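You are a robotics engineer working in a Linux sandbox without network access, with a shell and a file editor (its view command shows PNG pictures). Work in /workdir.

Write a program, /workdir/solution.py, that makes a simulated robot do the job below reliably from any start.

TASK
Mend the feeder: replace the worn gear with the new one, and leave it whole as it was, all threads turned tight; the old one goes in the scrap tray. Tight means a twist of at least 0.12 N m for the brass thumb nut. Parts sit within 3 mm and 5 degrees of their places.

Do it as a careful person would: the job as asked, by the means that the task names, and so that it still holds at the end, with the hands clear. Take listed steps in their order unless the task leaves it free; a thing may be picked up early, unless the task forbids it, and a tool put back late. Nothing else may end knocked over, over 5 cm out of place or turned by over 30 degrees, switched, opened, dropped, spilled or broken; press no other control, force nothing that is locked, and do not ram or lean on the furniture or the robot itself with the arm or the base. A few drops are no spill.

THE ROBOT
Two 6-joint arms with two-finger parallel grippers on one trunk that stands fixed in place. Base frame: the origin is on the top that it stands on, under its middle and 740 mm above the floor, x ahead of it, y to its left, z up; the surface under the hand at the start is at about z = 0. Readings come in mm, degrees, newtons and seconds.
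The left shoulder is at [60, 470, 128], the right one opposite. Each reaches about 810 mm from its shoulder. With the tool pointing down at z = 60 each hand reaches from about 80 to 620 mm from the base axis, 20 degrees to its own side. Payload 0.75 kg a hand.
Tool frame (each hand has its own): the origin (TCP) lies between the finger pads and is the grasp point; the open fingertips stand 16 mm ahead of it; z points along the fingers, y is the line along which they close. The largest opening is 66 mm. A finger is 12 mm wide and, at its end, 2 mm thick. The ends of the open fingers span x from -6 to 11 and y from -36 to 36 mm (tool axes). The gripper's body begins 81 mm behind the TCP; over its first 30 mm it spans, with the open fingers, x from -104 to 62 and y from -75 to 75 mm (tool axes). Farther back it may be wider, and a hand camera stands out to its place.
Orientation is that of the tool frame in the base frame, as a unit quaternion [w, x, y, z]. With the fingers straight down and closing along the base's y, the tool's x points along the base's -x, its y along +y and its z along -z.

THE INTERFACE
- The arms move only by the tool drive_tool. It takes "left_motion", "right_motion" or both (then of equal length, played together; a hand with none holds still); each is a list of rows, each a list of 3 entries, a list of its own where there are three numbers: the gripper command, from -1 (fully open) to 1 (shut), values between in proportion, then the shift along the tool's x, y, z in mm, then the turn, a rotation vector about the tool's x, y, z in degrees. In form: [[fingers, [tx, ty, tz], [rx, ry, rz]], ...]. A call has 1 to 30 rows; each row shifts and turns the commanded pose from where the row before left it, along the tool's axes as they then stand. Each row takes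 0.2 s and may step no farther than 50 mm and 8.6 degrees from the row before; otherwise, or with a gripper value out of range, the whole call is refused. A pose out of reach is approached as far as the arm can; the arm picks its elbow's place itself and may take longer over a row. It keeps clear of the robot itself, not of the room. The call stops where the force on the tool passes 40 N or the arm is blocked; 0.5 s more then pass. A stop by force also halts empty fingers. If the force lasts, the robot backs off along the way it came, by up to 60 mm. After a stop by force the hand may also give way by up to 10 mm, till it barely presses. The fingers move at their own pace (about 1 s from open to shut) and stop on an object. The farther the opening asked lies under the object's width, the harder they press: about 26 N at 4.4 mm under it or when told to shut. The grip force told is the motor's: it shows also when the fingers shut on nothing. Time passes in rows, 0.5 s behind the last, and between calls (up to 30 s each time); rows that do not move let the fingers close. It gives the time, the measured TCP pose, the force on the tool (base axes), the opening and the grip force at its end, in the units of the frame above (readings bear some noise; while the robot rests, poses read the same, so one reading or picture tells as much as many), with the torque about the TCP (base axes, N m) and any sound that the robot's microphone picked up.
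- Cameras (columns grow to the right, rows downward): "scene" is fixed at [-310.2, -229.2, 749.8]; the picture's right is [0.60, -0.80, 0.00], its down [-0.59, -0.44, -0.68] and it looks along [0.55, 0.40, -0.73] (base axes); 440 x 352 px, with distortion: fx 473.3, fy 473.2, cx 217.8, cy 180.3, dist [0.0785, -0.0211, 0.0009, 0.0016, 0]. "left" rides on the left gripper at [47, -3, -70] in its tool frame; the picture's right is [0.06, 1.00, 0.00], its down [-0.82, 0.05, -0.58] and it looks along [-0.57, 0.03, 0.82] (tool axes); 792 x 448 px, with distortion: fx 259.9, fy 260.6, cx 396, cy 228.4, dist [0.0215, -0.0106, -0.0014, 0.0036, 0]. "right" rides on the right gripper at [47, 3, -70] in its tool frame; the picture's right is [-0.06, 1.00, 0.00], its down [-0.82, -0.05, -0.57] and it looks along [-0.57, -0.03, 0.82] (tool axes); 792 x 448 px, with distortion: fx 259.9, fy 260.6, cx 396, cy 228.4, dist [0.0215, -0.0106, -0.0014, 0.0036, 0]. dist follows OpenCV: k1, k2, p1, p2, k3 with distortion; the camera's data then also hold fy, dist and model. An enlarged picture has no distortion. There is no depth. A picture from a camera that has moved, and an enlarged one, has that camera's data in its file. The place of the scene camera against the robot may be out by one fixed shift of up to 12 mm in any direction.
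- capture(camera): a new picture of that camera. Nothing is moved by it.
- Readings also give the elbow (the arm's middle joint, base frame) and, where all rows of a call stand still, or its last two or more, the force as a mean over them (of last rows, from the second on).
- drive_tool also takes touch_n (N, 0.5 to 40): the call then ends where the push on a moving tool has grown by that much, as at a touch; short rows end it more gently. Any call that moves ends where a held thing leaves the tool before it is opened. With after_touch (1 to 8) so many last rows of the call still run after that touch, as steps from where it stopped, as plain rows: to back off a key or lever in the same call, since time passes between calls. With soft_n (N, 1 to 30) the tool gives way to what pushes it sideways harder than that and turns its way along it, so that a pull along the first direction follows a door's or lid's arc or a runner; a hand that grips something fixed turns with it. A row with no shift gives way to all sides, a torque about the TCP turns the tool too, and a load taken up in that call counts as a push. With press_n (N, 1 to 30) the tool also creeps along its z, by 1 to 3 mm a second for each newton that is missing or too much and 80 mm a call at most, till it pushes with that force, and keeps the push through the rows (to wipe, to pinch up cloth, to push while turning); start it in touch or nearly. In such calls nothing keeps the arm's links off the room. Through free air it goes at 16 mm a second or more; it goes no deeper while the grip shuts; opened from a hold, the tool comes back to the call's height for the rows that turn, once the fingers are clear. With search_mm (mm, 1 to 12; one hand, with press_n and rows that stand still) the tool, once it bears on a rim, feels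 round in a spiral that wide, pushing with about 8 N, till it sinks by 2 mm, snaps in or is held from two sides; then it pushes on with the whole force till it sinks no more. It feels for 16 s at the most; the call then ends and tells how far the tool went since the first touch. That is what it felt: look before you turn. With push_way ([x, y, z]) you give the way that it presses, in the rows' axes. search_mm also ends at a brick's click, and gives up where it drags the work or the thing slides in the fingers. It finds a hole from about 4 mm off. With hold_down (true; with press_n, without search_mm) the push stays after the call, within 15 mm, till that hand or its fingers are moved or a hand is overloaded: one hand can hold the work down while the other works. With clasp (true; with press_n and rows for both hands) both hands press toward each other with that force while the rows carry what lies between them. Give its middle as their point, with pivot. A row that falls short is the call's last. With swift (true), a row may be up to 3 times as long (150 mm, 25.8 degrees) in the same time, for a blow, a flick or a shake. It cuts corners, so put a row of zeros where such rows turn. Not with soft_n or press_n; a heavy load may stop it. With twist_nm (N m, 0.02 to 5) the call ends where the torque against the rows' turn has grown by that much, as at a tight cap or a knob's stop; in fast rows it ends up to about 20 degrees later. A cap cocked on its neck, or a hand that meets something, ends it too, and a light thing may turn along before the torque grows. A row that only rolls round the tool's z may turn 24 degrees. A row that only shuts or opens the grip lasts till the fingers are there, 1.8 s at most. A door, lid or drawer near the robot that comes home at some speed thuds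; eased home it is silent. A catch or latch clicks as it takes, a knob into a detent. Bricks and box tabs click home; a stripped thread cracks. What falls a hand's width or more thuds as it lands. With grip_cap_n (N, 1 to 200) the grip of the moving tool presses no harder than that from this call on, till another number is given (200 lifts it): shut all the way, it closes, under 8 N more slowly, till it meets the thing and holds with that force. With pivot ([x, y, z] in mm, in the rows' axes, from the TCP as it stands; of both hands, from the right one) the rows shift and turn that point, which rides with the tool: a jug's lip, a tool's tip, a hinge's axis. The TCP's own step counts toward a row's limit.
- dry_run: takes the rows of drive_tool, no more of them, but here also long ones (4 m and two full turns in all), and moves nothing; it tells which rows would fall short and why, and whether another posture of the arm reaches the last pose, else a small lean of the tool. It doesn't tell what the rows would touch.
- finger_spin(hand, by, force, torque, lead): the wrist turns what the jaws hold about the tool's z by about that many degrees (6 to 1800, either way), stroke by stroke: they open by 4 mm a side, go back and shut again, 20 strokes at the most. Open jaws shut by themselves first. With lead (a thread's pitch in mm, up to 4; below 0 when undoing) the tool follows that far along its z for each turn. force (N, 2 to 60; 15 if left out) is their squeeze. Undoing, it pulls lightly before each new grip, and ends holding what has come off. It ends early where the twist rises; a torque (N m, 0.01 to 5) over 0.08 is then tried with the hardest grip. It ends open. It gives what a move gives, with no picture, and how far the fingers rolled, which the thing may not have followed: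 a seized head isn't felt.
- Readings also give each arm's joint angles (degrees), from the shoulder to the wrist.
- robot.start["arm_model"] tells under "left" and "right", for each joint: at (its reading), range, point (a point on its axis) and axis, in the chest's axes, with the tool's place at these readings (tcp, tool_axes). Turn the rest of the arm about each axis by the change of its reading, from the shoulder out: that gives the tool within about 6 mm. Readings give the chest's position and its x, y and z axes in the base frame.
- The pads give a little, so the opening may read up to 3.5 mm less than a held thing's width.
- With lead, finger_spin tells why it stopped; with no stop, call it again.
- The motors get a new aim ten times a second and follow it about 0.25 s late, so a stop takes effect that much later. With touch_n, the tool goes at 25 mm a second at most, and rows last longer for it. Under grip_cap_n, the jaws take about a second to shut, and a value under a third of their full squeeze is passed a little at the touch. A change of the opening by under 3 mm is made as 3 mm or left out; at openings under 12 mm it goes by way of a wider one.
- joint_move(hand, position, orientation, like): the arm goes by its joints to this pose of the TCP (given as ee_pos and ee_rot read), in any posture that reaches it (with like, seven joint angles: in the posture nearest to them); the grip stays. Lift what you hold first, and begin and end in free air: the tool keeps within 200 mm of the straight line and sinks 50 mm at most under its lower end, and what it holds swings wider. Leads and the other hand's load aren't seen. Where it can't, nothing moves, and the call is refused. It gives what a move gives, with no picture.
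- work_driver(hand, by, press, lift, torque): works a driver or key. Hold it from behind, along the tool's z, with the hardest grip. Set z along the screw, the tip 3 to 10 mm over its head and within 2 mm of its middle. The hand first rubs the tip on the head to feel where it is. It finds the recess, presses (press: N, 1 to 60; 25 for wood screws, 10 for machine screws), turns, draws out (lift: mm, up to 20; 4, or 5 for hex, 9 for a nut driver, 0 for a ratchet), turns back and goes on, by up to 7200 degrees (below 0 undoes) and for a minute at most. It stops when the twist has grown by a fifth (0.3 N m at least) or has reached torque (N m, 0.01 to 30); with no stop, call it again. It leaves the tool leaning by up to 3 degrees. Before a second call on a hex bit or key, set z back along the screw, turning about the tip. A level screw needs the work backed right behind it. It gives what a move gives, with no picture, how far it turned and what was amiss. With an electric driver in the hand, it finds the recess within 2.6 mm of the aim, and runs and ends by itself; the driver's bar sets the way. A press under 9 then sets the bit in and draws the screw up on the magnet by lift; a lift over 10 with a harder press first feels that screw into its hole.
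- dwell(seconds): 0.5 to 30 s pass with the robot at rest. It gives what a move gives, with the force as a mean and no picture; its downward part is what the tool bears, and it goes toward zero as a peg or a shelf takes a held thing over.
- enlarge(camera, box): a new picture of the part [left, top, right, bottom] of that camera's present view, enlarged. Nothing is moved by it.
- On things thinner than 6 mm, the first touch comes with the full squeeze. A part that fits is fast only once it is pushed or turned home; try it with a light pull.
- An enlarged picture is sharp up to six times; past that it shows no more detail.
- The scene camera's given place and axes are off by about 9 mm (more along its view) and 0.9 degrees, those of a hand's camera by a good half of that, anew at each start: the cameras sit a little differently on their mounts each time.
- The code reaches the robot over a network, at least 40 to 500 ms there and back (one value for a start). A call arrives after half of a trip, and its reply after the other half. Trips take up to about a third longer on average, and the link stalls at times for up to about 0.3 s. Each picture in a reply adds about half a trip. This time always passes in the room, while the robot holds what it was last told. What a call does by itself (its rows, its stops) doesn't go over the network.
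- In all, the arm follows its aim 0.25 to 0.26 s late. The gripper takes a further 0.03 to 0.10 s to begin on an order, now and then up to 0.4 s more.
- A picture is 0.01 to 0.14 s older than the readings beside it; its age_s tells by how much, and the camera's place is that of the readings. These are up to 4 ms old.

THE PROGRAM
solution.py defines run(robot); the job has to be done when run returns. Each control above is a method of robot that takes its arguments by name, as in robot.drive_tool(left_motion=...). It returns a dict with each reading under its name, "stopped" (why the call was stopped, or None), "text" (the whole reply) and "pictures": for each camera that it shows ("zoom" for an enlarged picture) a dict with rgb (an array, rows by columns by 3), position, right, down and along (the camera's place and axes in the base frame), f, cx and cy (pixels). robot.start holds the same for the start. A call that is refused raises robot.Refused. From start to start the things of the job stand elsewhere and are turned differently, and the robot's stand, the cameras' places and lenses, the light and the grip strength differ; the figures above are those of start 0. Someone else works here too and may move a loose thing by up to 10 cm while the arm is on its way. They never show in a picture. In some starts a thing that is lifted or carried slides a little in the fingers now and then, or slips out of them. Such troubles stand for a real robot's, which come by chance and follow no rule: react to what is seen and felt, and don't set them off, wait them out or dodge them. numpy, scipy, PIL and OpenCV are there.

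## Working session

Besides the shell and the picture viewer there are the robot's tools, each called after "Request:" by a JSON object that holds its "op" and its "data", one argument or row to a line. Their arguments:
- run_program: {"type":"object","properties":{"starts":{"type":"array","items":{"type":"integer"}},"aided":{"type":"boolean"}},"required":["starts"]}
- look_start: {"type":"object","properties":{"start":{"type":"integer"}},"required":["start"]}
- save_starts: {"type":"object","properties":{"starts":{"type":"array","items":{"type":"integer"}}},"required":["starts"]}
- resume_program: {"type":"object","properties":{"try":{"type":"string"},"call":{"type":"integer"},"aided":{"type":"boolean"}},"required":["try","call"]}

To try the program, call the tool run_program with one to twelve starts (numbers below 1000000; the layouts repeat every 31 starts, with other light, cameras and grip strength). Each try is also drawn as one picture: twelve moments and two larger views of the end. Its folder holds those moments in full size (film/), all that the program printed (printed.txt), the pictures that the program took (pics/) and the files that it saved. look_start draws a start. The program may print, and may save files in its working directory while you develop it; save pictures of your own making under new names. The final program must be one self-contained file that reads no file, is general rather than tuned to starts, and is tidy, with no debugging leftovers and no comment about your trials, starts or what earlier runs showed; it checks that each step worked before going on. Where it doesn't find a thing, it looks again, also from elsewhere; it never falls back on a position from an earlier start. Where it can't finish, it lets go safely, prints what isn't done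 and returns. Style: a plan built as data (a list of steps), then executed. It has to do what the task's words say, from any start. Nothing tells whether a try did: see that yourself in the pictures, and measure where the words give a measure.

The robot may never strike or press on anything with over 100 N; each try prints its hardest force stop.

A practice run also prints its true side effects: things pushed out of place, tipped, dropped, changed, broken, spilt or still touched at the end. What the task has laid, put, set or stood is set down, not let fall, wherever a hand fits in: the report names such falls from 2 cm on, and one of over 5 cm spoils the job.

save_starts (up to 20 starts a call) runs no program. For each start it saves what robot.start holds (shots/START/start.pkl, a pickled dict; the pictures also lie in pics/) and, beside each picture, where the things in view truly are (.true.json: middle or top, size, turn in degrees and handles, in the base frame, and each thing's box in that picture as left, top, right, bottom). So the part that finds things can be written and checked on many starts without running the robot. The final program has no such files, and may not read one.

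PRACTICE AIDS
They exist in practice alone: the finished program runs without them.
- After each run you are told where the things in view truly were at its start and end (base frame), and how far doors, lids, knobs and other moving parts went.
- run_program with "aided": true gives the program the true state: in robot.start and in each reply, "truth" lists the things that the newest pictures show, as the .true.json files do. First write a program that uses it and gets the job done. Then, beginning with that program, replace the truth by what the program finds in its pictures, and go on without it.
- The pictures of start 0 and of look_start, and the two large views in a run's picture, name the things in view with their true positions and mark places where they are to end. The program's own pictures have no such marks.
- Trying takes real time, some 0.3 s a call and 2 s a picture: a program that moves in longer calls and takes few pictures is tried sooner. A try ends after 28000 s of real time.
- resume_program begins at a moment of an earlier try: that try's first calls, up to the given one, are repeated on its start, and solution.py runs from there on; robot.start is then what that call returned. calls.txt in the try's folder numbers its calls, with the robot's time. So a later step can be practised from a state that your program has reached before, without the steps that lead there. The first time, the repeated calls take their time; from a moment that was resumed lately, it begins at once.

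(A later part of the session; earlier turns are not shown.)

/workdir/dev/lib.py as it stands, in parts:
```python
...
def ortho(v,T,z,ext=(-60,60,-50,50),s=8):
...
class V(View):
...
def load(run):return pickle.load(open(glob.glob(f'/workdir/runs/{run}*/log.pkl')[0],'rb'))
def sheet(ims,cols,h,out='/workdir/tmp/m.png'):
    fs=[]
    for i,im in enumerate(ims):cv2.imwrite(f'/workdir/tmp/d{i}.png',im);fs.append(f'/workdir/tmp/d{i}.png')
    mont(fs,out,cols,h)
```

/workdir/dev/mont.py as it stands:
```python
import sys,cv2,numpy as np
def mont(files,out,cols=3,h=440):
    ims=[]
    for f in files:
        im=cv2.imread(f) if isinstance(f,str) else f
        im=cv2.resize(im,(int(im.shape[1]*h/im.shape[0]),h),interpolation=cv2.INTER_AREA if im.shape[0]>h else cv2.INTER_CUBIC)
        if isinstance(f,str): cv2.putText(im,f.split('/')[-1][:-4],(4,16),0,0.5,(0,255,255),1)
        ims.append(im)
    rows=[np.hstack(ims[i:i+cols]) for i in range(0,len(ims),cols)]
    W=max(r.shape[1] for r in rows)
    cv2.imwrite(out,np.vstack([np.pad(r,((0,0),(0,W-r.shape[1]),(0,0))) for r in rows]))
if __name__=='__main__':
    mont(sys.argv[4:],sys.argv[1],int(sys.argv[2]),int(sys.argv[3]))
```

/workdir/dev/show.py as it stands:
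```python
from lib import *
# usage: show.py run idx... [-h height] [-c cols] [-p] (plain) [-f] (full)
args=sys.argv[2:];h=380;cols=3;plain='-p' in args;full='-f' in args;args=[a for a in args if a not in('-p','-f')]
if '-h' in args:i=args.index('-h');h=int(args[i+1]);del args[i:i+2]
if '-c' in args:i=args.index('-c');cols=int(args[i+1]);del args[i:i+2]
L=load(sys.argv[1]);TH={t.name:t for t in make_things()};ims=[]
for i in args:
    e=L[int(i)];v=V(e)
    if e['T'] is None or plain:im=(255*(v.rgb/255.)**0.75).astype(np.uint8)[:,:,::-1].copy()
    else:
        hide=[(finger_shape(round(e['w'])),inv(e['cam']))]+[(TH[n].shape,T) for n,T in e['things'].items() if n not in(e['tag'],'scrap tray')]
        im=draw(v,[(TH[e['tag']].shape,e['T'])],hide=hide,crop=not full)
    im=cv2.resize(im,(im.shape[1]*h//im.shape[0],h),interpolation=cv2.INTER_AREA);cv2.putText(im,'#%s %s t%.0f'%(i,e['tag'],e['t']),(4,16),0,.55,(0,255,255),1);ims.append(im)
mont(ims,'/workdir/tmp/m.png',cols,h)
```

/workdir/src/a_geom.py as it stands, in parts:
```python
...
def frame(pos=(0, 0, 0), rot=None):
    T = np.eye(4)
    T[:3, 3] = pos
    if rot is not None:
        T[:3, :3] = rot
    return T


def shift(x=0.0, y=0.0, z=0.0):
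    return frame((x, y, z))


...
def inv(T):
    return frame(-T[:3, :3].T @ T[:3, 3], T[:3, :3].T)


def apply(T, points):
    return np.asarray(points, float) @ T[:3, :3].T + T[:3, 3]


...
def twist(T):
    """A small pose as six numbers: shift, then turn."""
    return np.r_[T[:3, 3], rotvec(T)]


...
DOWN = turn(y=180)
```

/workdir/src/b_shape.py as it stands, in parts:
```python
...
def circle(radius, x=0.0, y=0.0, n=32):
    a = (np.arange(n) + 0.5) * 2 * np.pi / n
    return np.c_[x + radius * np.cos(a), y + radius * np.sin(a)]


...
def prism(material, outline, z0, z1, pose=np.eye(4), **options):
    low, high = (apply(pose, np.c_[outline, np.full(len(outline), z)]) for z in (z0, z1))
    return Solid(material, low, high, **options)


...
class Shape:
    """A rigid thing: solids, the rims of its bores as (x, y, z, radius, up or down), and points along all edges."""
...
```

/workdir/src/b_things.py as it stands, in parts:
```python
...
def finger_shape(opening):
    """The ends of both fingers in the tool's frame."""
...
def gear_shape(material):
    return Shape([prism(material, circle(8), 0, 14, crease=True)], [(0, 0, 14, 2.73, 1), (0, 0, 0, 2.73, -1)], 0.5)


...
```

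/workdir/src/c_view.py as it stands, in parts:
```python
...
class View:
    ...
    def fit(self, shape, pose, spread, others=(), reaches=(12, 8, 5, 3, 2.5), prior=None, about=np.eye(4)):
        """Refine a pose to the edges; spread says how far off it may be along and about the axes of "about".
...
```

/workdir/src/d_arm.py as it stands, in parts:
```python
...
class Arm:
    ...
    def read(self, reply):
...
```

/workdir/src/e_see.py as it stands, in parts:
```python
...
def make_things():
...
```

View /workdir/tmp/m.png

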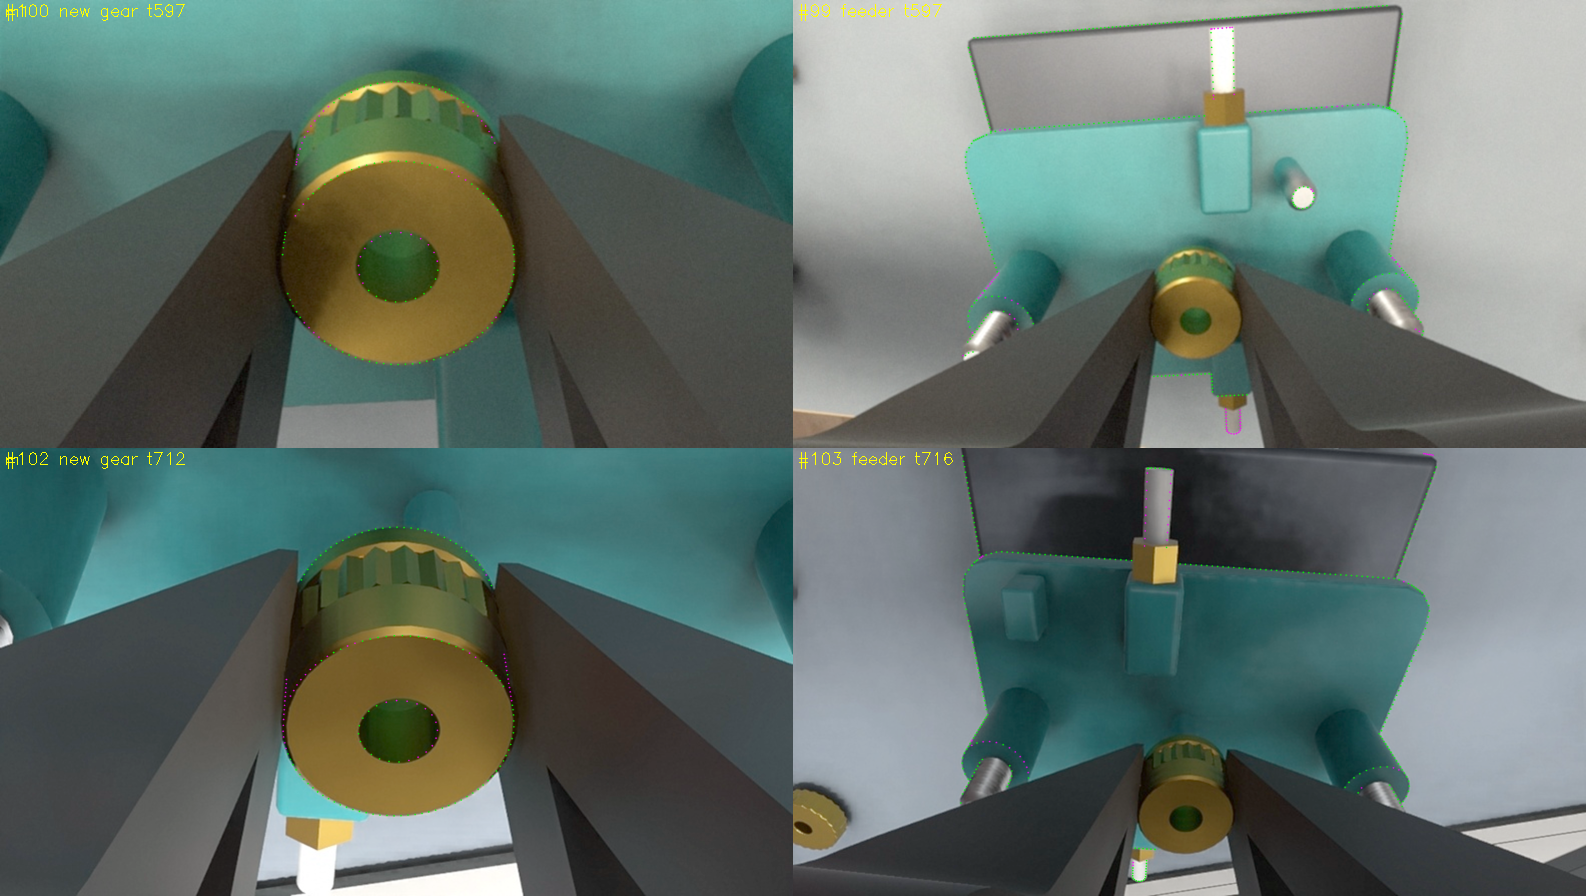

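```bash
cd /workdir; awk '{t=substr($2,2)+0} t>697 && t<725' runs/020_start1/trace.txt | cut -c1-150 | sed 's/, /,/g'
cat > dev/an19.py <<'E'
from lib import *
ims=[]
for run,i,h in(('020_start7',100,14.1),('020_start7',71,0),('020_start1',101,14.1)):
    L=load(run);e=L[i];v=V(e);F=e['things']['feeder'];T=e['T']
    c=apply(T,[0,0,14]);Fi=inv(F);o=Fi[:3,3];d=apply(Fi,c)-o;k=(58+h+14-o[2])/d[2]
    T2=frame(c*k,F[:3,:3])@shift(z=-14);print(k,apply(Fi,c*k))
    im=ortho(v,T2,14,(-10,10,-10,10),24)
    for r in(2.73,7.5,8):cv2.circle(im,(240,240),int(r*24),(0,0,255),1)
    ims.append(im)
sheet(ims,3,480)
E
python3 dev/an19.py
```

```text
513 t698.0 l n2 g1.00 [0.8,3.1,-2.7,-1.0,-0.2,-0.1] p[132.9,-17.2,96.3] q[85.2,27.4,76.8,-9.5,73.1,74.8] F[1.8,-6.2,-5.0] T[-0.27,0.1,
514 t699.1 l n2 g1.00 [4.0,1.2,5.6,-0.1,0.4,0.4] p[130.5,-16.5,93.6] q[85.3,27.4,77.4,-9.1,72.7,74.7] F[1.5,-13.6,-0.5] T[0.28,-0.07,0
515 t700.2 l n2 g1.00 [-0.9,-0.7,-0.1,0.1,-0.4,0.1] p[130.5,-16.5,93.9] q[85.3,27.3,77.4,-9.3,72.7,74.6] F[0.3,-5.3,-1.9] T[0.09,0.12,
516 t701.3 l n2 g1.00 [-0.0,-0.6,-0.0,0.2,-0.1,-0.1] p[130.4,-16.7,94.1] q[85.3,27.3,77.4,-9.3,72.6,74.6] F[1.3,-4.0,-2.3] T[0.03,0.08,
517 t702.4 l n2 g1.00 [-0.0,-0.4,-0.0,0.1,-0.0,-0.1] p[129.9,-16.9,94.5] q[85.4,27.3,77.3,-9.2,72.6,74.6] F[0.4,-0.9,-2.7] T[0.27,-0.02
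518 t703.4 l n2 g1.00 [-1.0,0.1,0.1,0.1,-0.0,-0.1] p[129.9,-17.3,94.7] q[85.4,27.3,77.3,-9.2,72.5,74.6] F[-0.3,-6.2,-0.7] T[0.31,-0.05,
519 t704.5 l n2 g1.00 [-0.3,1.0,0.1,-0.2,0.1,-0.0] p[130.3,-17.5,94.9] q[85.4,27.2,77.3,-9.4,72.5,74.6] F[0.5,-11.6,-0.2] T[0.27,0.07,
520 t705.7 l n2 g1.00 [0.5,1.1,0.1,-0.2,0.4,-0.1] p[130.3,-17.1,95.1] q[85.4,27.2,77.3,-9.4,72.6,74.9] F[0.5,-4.9,-3.5] T[-0.25,-0.04,
522 t706.9 l n1 g1.00 [1.6,-0.3,11.2,-0.6,0.2,0.1] p[129.6,-18.3,93.4] q[85.4,27.2,77.7,-9.2,71.8,75.0] F[-0.6,-2.9,2.5] T[0.25,-0.06,
523 t707.9 l n1 g1.00 [0.2,-1.0,2.9,0.3,-0.1,-0.0] p[129.9,-18.9,91.4] q[85.4,27.4,77.8,-9.2,71.4,75.0] F[-0.6,2.1,2.7] T[0.25,-0.03,0
524 t708.8 l n1 g1.00 [0.4,-0.1,2.5,-0.0,-0.0,-0.0] p[129.7,-19.4,89.6] q[85.4,27.6,77.8,-9.2,71.2,75.0] F[0.0,1.4,2.6] T[0.24,-0.01,0
525 t709.6 l n1 g1.00 [0.5,0.1,2.8,-0.1,0.0,0.0] p[129.9,-21.0,89.6] q[85.4,27.6,77.8,-9.2,70.8,75.0] F[-0.7,-1.5,7.8] T[0.33,0.03,0.0
529 t711.8 l n3 g1.00 [-4.6,-3.5,-23.9,1.7,-0.5,-0.2] p[130.0,-19.9,93.4] q[85.4,27.4,77.3,-9.1,71.7,74.8] F[-0.3,-1.7,-5.8] T[-0.27,-0
531 t713.0 l n1 g1.00 [1.3,3.6,6.9,-2.1,0.6,0.3] p[129.7,-17.3,96.6] q[85.4,27.4,76.7,-9.1,73.3,74.5] F[-0.7,8.2,-3.1] T[-0.25,0.08,-0
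532 t714.1 l n2 g1.00 [0.9,2.0,6.2,-0.1,0.1,-0.2] p[130.1,-17.4,93.9] q[85.4,27.4,77.3,-9.2,72.6,74.8] F[0.2,-2.9,2.5] T[0.09,0.1,0.01
533 t715.1 l n2 g1.00 [-0.5,1.1,0.0,-0.3,-0.1,0.2] p[130.2,-16.2,92.8] q[85.3,27.4,77.5,-9.2,72.6,74.8] F[1.0,-2.3,0.3] T[0.05,0.04,0.
534 t716.2 l n2 g1.00 [-1.3,-2.6,-4.0,0.5,-0.0,-0.0] p[130.5,-17.3,95.8] q[85.3,27.4,76.9,-9.2,73.1,74.6] F[-0.9,0.2,-0.1] T[0.25,-0.03
536 t717.4 l n1 g1.00 [1.6,1.7,6.5,-0.4,0.1,0.0] p[130.6,-18.3,94.6] q[85.3,27.5,76.9,-9.1,72.8,74.5] F[-0.3,3.6,0.6] T[-0.03,-0.09,-0
537 t718.3 l n1 g1.00 [0.4,0.0,2.5,-0.0,0.0,0.0] p[131.0,-17.7,93.2] q[85.2,27.5,77.1,-9.1,72.6,74.5] F[-0.3,-2.3,3.6] T[0.25,-0.05,0.
538 t719.1 l n1 g1.00 [0.3,0.1,2.0,-0.0,-0.0,0.0] p[130.9,-18.6,91.2] q[85.2,27.8,77.2,-9.1,72.3,74.5] F[-0.7,-0.5,3.1] T[0.29,-0.04,0
539 t720.0 l n1 g1.00 [0.5,0.1,3.0,-0.1,0.0,0.0] p[131.1,-17.8,88.6] q[85.2,27.8,77.7,-9.0,71.7,74.5] F[-0.5,-0.5,3.5] T[0.25,0.0,0.02
540 t720.9 l n1 g1.00 [0.9,0.8,3.6,-0.1,0.0,0.1] p[131.4,-16.9,84.5] q[85.1,27.8,78.4,-9.1,70.9,74.5] F[0.4,-1.9,3.7] T[0.26,0.03,0.06
541 t721.8 l n1 g1.00 [1.1,0.9,4.5,-0.0,0.0,0.1] p[131.6,-17.1,80.9] q[85.1,27.8,79.2,-9.1,69.9,74.6] F[0.5,-2.8,4.2] T[0.22,0.05,0.04
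542 t722.7 l n1 g1.00 [0.9,0.4,4.4,0.1,-0.0,0.1] p[131.7,-17.0,77.7] q[85.1,28.0,79.5,-9.1,69.3,74.7] F[0.7,-2.2,3.5] T[0.25,0.04,0.05
543 t723.5 l n1 g1.00 [0.6,0.1,3.1,0.0,-0.0,0.0] p[131.8,-16.9,75.8] q[85.1,28.0,79.9,-9.2,68.7,74.9] F[0.2,-5.6,10.6] T[0.35,0.15,0.0
544 t724.4 l n1 g1.00 [0.5,0.3,3.0,0.0,-0.0,-0.0] p[131.7,-16.9,75.8] q[85.1,27.9,80.0,-9.2,68.6,74.9] F[0.2,-5.4,13.9] T[0.39,0.16,0.
0.9529678855261114 [ 1.25  1.74 86.1 ]
0.9579877186297143 [ 0.1 -0.2 72. ]
0.9784745362023232 [ 4.01 -0.74 86.1 ]
```

View /workdir/tmp/m.png

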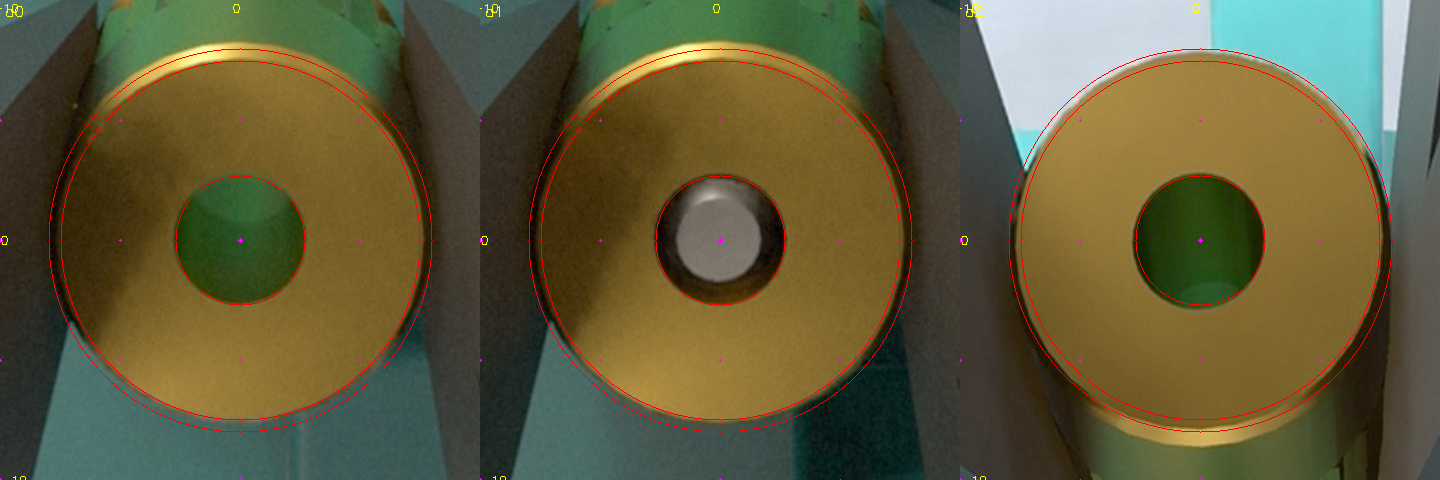

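```bash
cd /workdir; python3 - <<'E'
p='/workdir/src/b_things.py';s=open(p).read()
s=s.replace('''    return Shape([prism(material, circle(8), 0, 14, crease=True)], [(0, 0, 14, 2.73, 1), (0, 0, 0, 2.73, -1)], 0.5)''',
'''    return Shape([prism(material, circle(7.55), 0, 14, crease=True), prism(material, circle(8), 0.45, 13.55)],
                 [(0, 0, 14, 2.7, 1), (0, 0, 0, 2.7, -1)], spacing=0.5)''')
open(p,'w').write(s)
E
cat > dev/an20.py <<'E'
from lib import *
TH={t.name:t for t in make_things()}
def others(e,skip):return [(finger_shape(round(e['w']*2)/2),inv(e['cam']))]+[(TH[n].shape,T) for n,T in e['things'].items() if n not in(skip,'scrap tray')]
if __name__=='__main__':
 for run in('020_start7','020_start1'):
  L=load(run)
  for i,e in enumerate(L):
    if e['tag']=='new gear' and e['held']:
        v=V(e);T=e['T'];pads=inv(e['cam']@T)@shift(z=12)
        T2,sh,C=v.fit(TH['new gear'].shape,T,[2,.4,2,.7,3,.7],others(e,'new gear'),(20,12,8,5,3,2.5),about=pads)
        print(run,i,'%.2f'%sh,'tool',twist(e['cam']@T2@DOWN)[:5],'feeder',twist(inv(e['things']['feeder']@shift(z=58))@T2)[:3])
E
python3 dev/an20.py; python3 dev/show.py 020_start1 104 -f -c 1 -h 896
```

```text
020_start7 65 0.64 tool [ 2.58  0.09 18.53 -0.58  0.13] feeder [-157.17   35.94  -17.28]
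020_start7 68 0.50 tool [ 1.33 -0.07 19.87 -1.86 -1.56] feeder [-0.25 -0.15 35.62]
020_start7 71 0.57 tool [ 0.14 -0.13 21.95 -0.11 -0.06] feeder [-0.07 -2.02 -2.87]
020_start7 72 0.49 tool [ 0.47 -0.13 21.67  0.73  0.68] feeder [-1.31 -0.97 15.12]
020_start7 75 0.52 tool [ 0.49 -0.14 21.71  0.98  0.99] feeder [ 0.77  0.66 11.39]
020_start7 76 0.48 tool [ 0.48 -0.13 21.67  0.67  0.62] feeder [-0.18  0.63 16.61]
020_start7 79 0.48 tool [ 0.47 -0.14 21.71  0.87  0.82] feeder [-0.11  1.21 11.42]
020_start7 80 0.45 tool [ 0.46 -0.15 21.71  0.79  0.63] feeder [-0.97  2.1  18.57]
020_start7 83 0.56 tool [ 0.25 -0.11 21.82 -0.1  -0.19] feeder [-0.09 -1.74 -2.76]
020_start7 84 0.48 tool [ 0.43 -0.1  21.75  0.69  0.58] feeder [-1.21 -1.16 14.94]
020_start7 87 0.49 tool [ 0.47 -0.17 21.65  0.89  0.49] feeder [ 0.2   0.84 11.41]
020_start7 88 0.48 tool [ 0.45 -0.13 21.69  0.91  0.63] feeder [-0.71  1.8  18.16]
020_start7 91 0.53 tool [ 0.48 -0.17 21.65  1.06  0.66] feeder [ 0.35  1.09 11.41]
020_start7 92 0.46 tool [ 0.45 -0.15 21.69  0.85  0.52] feeder [ 0.36  1.3  19.47]
020_start7 95 0.50 tool [ 0.45 -0.19 21.67  0.93  0.46] feeder [-1.76  0.54 11.37]
020_start7 96 0.47 tool [ 0.46 -0.18 21.65  0.89  0.44] feeder [-3.42  1.76 16.18]
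020_start7 100 0.49 tool [ 0.46 -0.19 21.63  0.82  0.4 ] feeder [ 1.05  0.41 11.43]
020_start1 67 0.64 tool [ 1.54 -0.08 17.   -0.09 -0.35] feeder [-171.42 -112.46  -18.22]
020_start1 70 0.54 tool [ 1.46 -0.05 17.22  0.12 -0.12] feeder [ 2.15 -1.33 34.98]
020_start1 74 0.58 tool [ 0.12  0.24 19.43  3.19  3.01] feeder [-0.19  1.83 -1.69]
020_start1 75 0.47 tool [ 0.25  0.38 19.8   4.85  4.98] feeder [-1.74  1.16 13.42]
020_start1 78 0.57 tool [-0.17  0.09 19.02 -0.65 -0.39] feeder [0.01 2.3  0.4 ]
020_start1 79 0.54 tool [ 0.24  0.38 19.77  4.81  5.19] feeder [-2.16  1.03 14.66]
020_start1 83 0.59 tool [ 0.17  0.29 19.63  5.06  5.06] feeder [-0.51  2.01 -1.83]
020_start1 84 0.52 tool [ 0.29  0.23 18.75  1.87  1.96] feeder [-1.41  0.39 16.21]
020_start1 87 0.49 tool [ 0.33  0.25 18.65  1.73  2.13] feeder [ 2.14 -1.09 13.02]
020_start1 88 0.55 tool [ 0.43  0.13 18.47  1.46  2.51] feeder [ 1.5  -1.87 19.36]
020_start1 91 0.55 tool [ 1.05  0.04 17.83  2.68  3.52] feeder [-0.07  1.14  0.1 ]
020_start1 92 0.55 tool [ 0.31  0.26 18.7   2.32  3.78] feeder [-3.33  1.11 14.39]
020_start1 97 0.57 tool [ 0.33  0.29 18.67  2.32  3.87] feeder [ 3.23  2.08 12.84]
020_start1 98 0.55 tool [ 0.32  0.28 18.67  2.26  3.92] feeder [ 3.34  2.47 16.84]
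020_start1 101 0.56 tool [ 0.32  0.3  18.69  2.25  3.97] feeder [ 4.15  1.37 12.91]
020_start1 102 0.55 tool [ 0.32  0.29 18.67  2.27  3.95] feeder [ 2.99  1.17 16.7 ]
020_start1 105 0.58 tool [ 0.98  0.09 17.91  3.28  4.31] feeder [-0.    1.31 -0.11]
```

View /workdir/tmp/m.png

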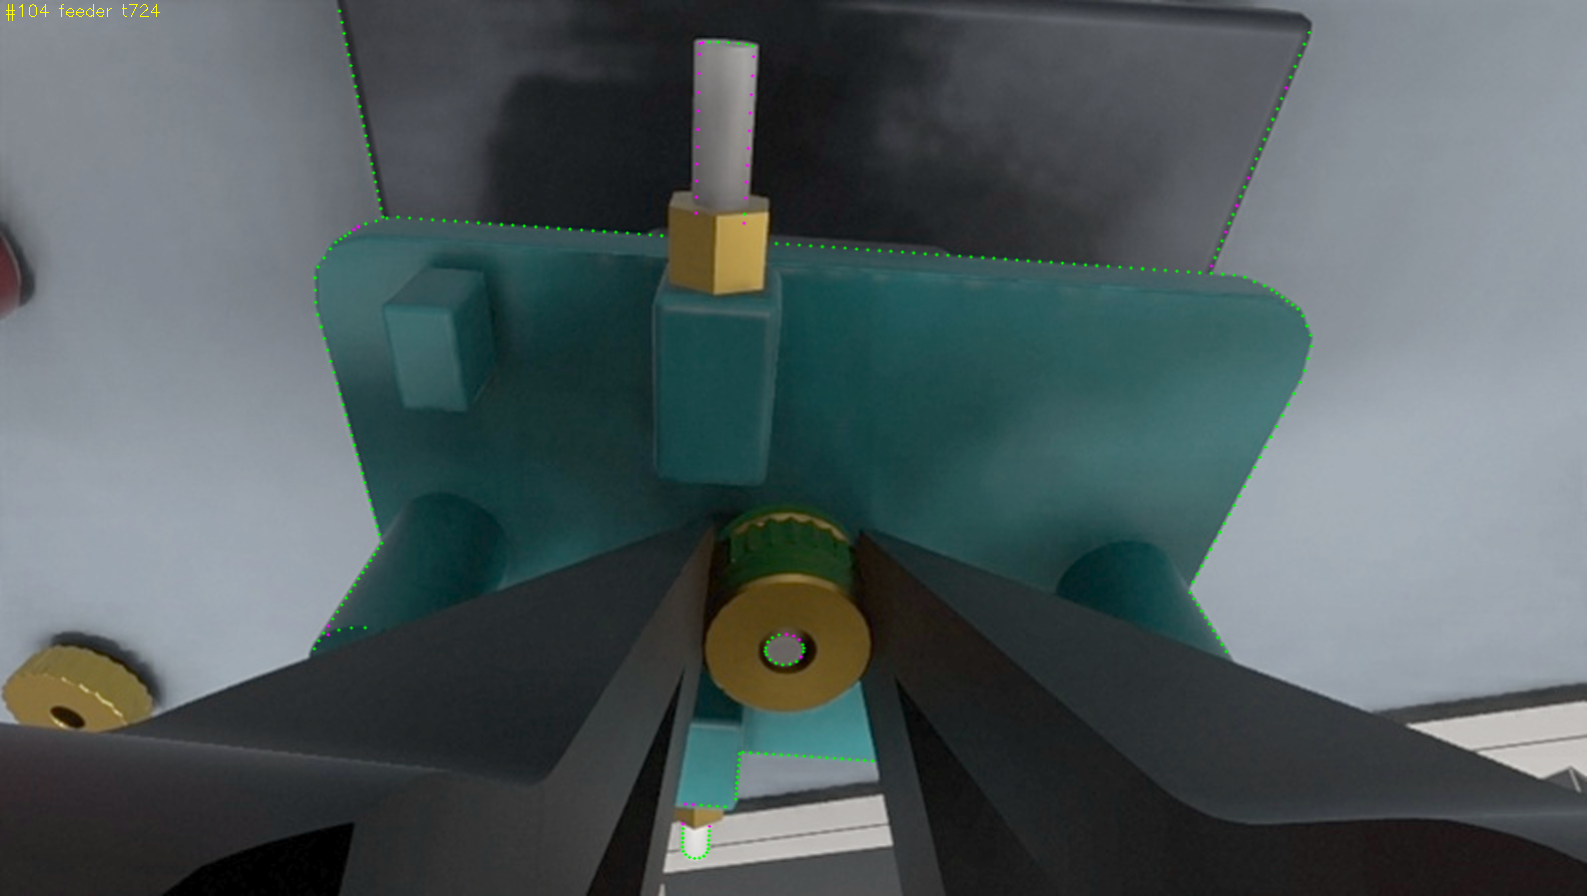

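```bash
cd /workdir; ls; wc -l src/*.py dev/*.py
```

```text
dev
pics
runs
shots
solution.py
src
start0
tmp
    78 src/a_geom.py
   120 src/b_shape.py
    55 src/b_things.py
   185 src/c_view.py
   250 src/d_arm.py
   167 src/e_see.py
   281 src/f_bench.py
   296 src/g_job.py
    17 dev/an1.py
    22 dev/an10.py
     8 dev/an11.py
     4 dev/an12.py
     6 dev/an13.py
    30 dev/an14.py
     7 dev/an15.py
    16 dev/an16.py
    11 dev/an17.py
    25 dev/an18.py
    10 dev/an19.py
    10 dev/an2.py
    11 dev/an20.py
    15 dev/an3.py
    43 dev/an4.py
    32 dev/an5.py
    20 dev/an6.py
    15 dev/an7.py
     9 dev/an8.py
    31 dev/an9.py
    46 dev/ba.py
     5 dev/build.py
    38 dev/lib.py
    13 dev/mont.py
    14 dev/sheet.py
    14 dev/show.py
    45 dev/x1.py
    64 dev/x2.py
    15 dev/x3.py
    20 dev/x4.py
     8 dev/x5.py
    60 dev/xh.py
    70 dev/xl.py
  2186 total
```

```bash
cd /workdir; cat src/a_geom.py src/b_shape.py src/b_things.py
```

```text
from functools import lru_cache

import cv2
import numpy as np
from scipy.spatial.transform import Rotation
DEBUG = print


# ---------------------------------------------------------------- geometry (mm, degrees)

def frame(pos=(0, 0, 0), rot=None):
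    T = np.eye(4)
    T[:3, 3] = pos
    if rot is not None:
        T[:3, :3] = rot
    return T


def shift(x=0.0, y=0.0, z=0.0):
    return frame((x, y, z))


def turn(x=0.0, y=0.0, z=0.0):
    return frame(rot=Rotation.from_rotvec([x, y, z], degrees=True).as_matrix())


def inv(T):
    return frame(-T[:3, :3].T @ T[:3, 3], T[:3, :3].T)


def apply(T, points):
    return np.asarray(points, float) @ T[:3, :3].T + T[:3, 3]


def rotvec(T):
    return Rotation.from_matrix(T[:3, :3]).as_rotvec(degrees=True)


def twist(T):
    """A small pose as six numbers: shift, then turn."""
    return np.r_[T[:3, 3], rotvec(T)]


def untwist(v):
    return shift(*v[:3]) @ turn(*v[3:])


def heading(T):
    return np.degrees(np.arctan2(T[1, 0], T[0, 0]))


def level(T, z):
    return shift(T[0, 3], T[1, 3], z) @ turn(z=heading(T))


def lean(T):
    """Angle between a pose's z axis and the z axis of the frame that it is given in."""
    return np.degrees(np.arccos(np.clip(T[2, 2], -1, 1)))


def wrap(angle, period=360.0):
    return (angle + period / 2) % period - period / 2


def unit(v):
    return v / (np.linalg.norm(v, axis=-1, keepdims=True) + 1e-12)


def norm(v):
    return float(np.linalg.norm(v))


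def apart(a, b):
    """Distance between two poses as seen from above."""
    return norm(a[:2, 3] - b[:2, 3])


DOWN = turn(y=180)


# ---------------------------------------------------------------- shapes of the things

# Each material with the colours in which it may show; "rest" is whatever lies behind.
COLOURS = {
    "rest": [(130, 137, 143), (215, 175, 125)],
    "black": [(50, 50, 55)],
    "finger": [(28, 26, 25)],
    "teal": [(35, 115, 110)],
    "orange": [(200, 95, 50)],
    "red": [(175, 45, 42)],
    "wood": [(215, 175, 125)],
    "grey": [(85, 85, 88), (175, 175, 180)],
    "worn": [(60, 55, 52), (140, 132, 125)],
    "steel": [(70, 70, 70), (200, 200, 200)],
    "white": [(215, 212, 205)],
    "brass": [(150, 110, 30), (255, 250, 215)],
    "hole": [(35, 24, 10)],
}
MATERIALS = list(COLOURS)


def circle(radius, x=0.0, y=0.0, n=32):
    a = (np.arange(n) + 0.5) * 2 * np.pi / n
    return np.c_[x + radius * np.cos(a), y + radius * np.sin(a)]


def oblong(x0, x1, y0, y1, corner=0.0, n=3):
    """Outline of a rectangle whose corners are rounded in n straight pieces."""
    if corner <= 0:
        return np.array([[x1, y1], [x0, y1], [x0, y0], [x1, y0]], float)
    centres = oblong(x0 + corner, x1 - corner, y0 + corner, y1 - corner)
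    return np.array([c + corner * np.array([np.cos(a), np.sin(a)]) for k, c in enumerate(centres)
                     for a in (k + np.arange(n + 1) / n) * np.pi / 2])


class Solid:
    """A convex solid between two anticlockwise outlines, grown by a rounding radius."""

    def __init__(self, material, low, high, rounding=0.0, weight=1.0, crease=False, foot=True):
        self.material = MATERIALS.index(material)
        self.low, self.high, self.rounding = low, high, rounding
        self.weight, self.crease, self.foot = weight, crease, foot
        following = np.roll(low, -1, 0), np.roll(high, -1, 0)
        self.sides = unit(np.cross(following[0] - high, following[1] - low))
        self.up = unit(np.cross(high, following[1]).sum(0))
        self.normals = np.vstack([self.sides, self.up, -self.up])
        self.offsets = (self.normals @ np.vstack([low, high]).T).max(1) + 0.8 * rounding

    def edges(self):
        """Each edge as its two ends, its two faces' normals, and whether it shows as a crease."""
        for i, side in enumerate(self.sides):
            k = (i + 1) % len(self.sides)
            yield self.high[i], self.high[k], side, self.up, self.crease
            yield self.low[i], self.high[i], side, self.sides[i - 1], False
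            if self.foot:
                yield self.low[i], self.low[k], side, -self.up, self.crease


def prism(material, outline, z0, z1, pose=np.eye(4), **options):
    low, high = (apply(pose, np.c_[outline, np.full(len(outline), z)]) for z in (z0, z1))
    return Solid(material, low, high, **options)


def block(material, x0, x1, y0, y1, z0, z1, r=0.0, **options):
    return prism(material, oblong(x0 + r, x1 - r, y0 + r, y1 - r), z0 + r, z1 - r, rounding=r, **options)


def cone(material, r0, r1, z0, z1, x=0.0, y=0.0, **options):
    low, high = (np.c_[circle(r, x, y, 16), np.full(16, z)] for r, z in ((r0, z0), (r1, z1)))
    return Solid(material, low, high, **options)


class Shape:
    """A rigid thing: solids, the rims of its bores as (x, y, z, radius, up or down), and points along all edges."""

    def __init__(self, solids, bores=(), spacing=1.0):
        self.solids = solids
        rows = []
        for index, solid in enumerate(solids):
            for a, b, n0, n1, crease in solid.edges() if solid.weight else ():
                count = max(1, round(norm(b - a) / spacing))
                rows += [np.r_[a + (b - a) * (k + 0.5) / count, unit(b - a), n0, n1,
                               solid.rounding, solid.weight, solid.material, index, crease]
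                         for k in range(count)]
        for x, y, z, radius, way in bores:
            rows += [np.r_[x + radius * c, y + radius * s, z, -s, c, 0, -c, -s, 0, 0, 0, way,
                           0, 1, solids[0].material, -1, 2] for c, s in circle(1, n=24)]
        rows = np.array(rows)
        for index, solid in enumerate(solids):
            buried = (rows[:, :3] @ solid.normals.T < solid.offsets + 0.01).all(1)
            rows = rows[~(buried & (rows[:, 14] == solid.material) & (rows[:, 15] != index) & (rows[:, 16] != 2))]
        self.points, self.tangents, self.n0, self.n1 = np.split(rows[:, :12], 4, axis=1)
        self.rounding, self.weight = rows[:, 12], rows[:, 13]
        self.material, self.index, self.kind = rows[:, 14:].astype(int).T
        self.corners = np.vstack([np.vstack([s.low, s.high]) for s in solids])
        self.size = np.ptp(self.corners, axis=0).max()
        self.middle = (self.corners.min(0) + self.corners.max(0)) / 2
        self.bound = np.linalg.norm(self.corners - self.middle, axis=1).max() + 2

    def hit(self, eye, rays):
        """Depth and material at which rays from the eye first meet the shape (inf and 0 for a miss)."""
        depth, material = np.full(len(rays), np.inf), np.zeros(len(rays), int)
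        if np.linalg.norm(np.cross(unit(rays), self.middle - eye), axis=1).min(initial=np.inf) > self.bound:
            return depth, material
        for solid in self.solids:
            slope = rays @ solid.normals.T
            slope[np.abs(slope) < 1e-9] = 1e-9
            t = (solid.offsets - solid.normals @ eye) / slope
            enter, leave = np.where(slope < 0, t, 0).max(1), np.where(slope > 0, t, np.inf).min(1)
            nearer = (enter < leave) & (enter < depth)
            depth[nearer], material[nearer] = enter[nearer], solid.material
        return depth, material


def joined(shapes):
    """One shape from (shape, pose) pairs."""
    return Shape([Solid(MATERIALS[s.material], apply(T, s.low), apply(T, s.high), s.rounding, s.weight, s.crease, s.foot)
                  for shape, T in shapes for s in shape.solids], spacing=2)


# The feeder's frame: origin on the table under the shaft, x along the cover towards the lever.
# A part's frame: origin at the foot of its bore (the cover: between its bores), axes as when fitted.

def feeder_shape():
    solids = [block("black", -55.3, 55.3, -45.25, 45.25, 0, 10.4, 1.5, foot=False),
              prism("teal", oblong(-43, 43, -29, 29, 6), 52, 58),
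              block("teal", -29, 29, -15, 15, 14, 52, weight=0),
              block("teal", -47, 47, -15, 15, 10, 14, weight=0),
              block("teal", 28, 34, -25, -17, 58, 66.5, weight=0)]
    for x, y, top in ((0, 0, 72.1), (20, 19, 77.3)):
        solids += [prism("teal", circle(2.5, x, y, 8), 58, top - 1, weight=0),
                   prism("steel", circle(1.8, x, y, 16), top - 0.2, top)]
    for side in (1, -1):
        outward = shift(8, 0, 63.4) @ turn(x=-90 * side)
        solids += [block("teal", 3.2, 12.4, *sorted([12.5 * side, 29 * side]), 58, 67.8, 0.7),
                   prism("brass", circle(4, n=6), 29, 33, outward, weight=0),
                   prism("white", circle(1.8, n=16), 33, 43.1, outward),
                   prism("teal", circle(6, 35 * side), 58, 80.2, crease=True),
                   prism("steel", circle(3, 35 * side, n=16), 80, 90.5),
                   cone("steel", 3, 2.05, 90.5, 92.4, 35 * side, crease=True)]
    return Shape(solids)


@lru_cache
def finger_shape(opening):
    """The ends of both fingers in the tool's frame."""
    root = np.array([[16.6, 22.1, -30], [-13, 22.1, -30], [-19.1, 4.5, -30], [16.6, 4.5, -30]])
    tip = np.array([[7.4, 1.8, 16.1], [-2.5, 1.8, 16.1], [-2.5, 0, 16.1], [7.4, 0, 16.1]])
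    root, tip = root + [0, opening / 2, 0], tip + [0, opening / 2, 0]
    return Shape([Solid("finger", root, tip, foot=False),
                  Solid("finger", (root * [1, -1, 1])[::-1], (tip * [1, -1, 1])[::-1], foot=False)], spacing=0.6)


def nut_shape(wheel):
    return Shape(wheel + [prism("brass", circle(7.4), 0, 5, crease=True)],
                 [(0, 0, 14, 3.3, 1), (0, 0, 0, 3.3, -1)], spacing=0.5)


def gear_shape(material):
    return Shape([prism(material, circle(7.55), 0, 14, crease=True), prism(material, circle(8), 0.45, 13.55)],
                 [(0, 0, 14, 2.7, 1), (0, 0, 0, 2.7, -1)], spacing=0.5)


FEEDER = feeder_shape()
TRAY = Shape([prism("red", oblong(-55, 55, -45, 45, 8), 0, 22)], spacing=2)
NUT = nut_shape([prism("brass", circle(12.1), 5, 14, crease=True)])
FLUTED_NUT = nut_shape([prism("brass", circle(12.45, n=6), 5, 14, turn(z=15 * k), crease=True) for k in range(4)])
COVER = Shape([prism("grey", oblong(-43, 43, -15, 15, 6.2, 2), 0, 6), block("grey", -13, 13, -7, 7, 4, 18, 1.5)],
              [(x, 0, z, 3.56, way) for x in (35, -35) for z, way in ((6, 1), (0, -1))])
LEVER = Shape([prism("orange", oblong(-6, 6, -63, 7, 4), 0, 20), prism("orange", oblong(-16, 0, -26, -12, 3), 15, 20),
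               prism("steel", circle(2.35, -3.6, -19, 16), 20, 20.3),
               prism("steel", circle(5.5, -3.6, -19, 16), 3, 8, weight=0)],
              [(0, 0, 20, 2.9, 1), (0, 0, 0, 2.9, -1)])
```

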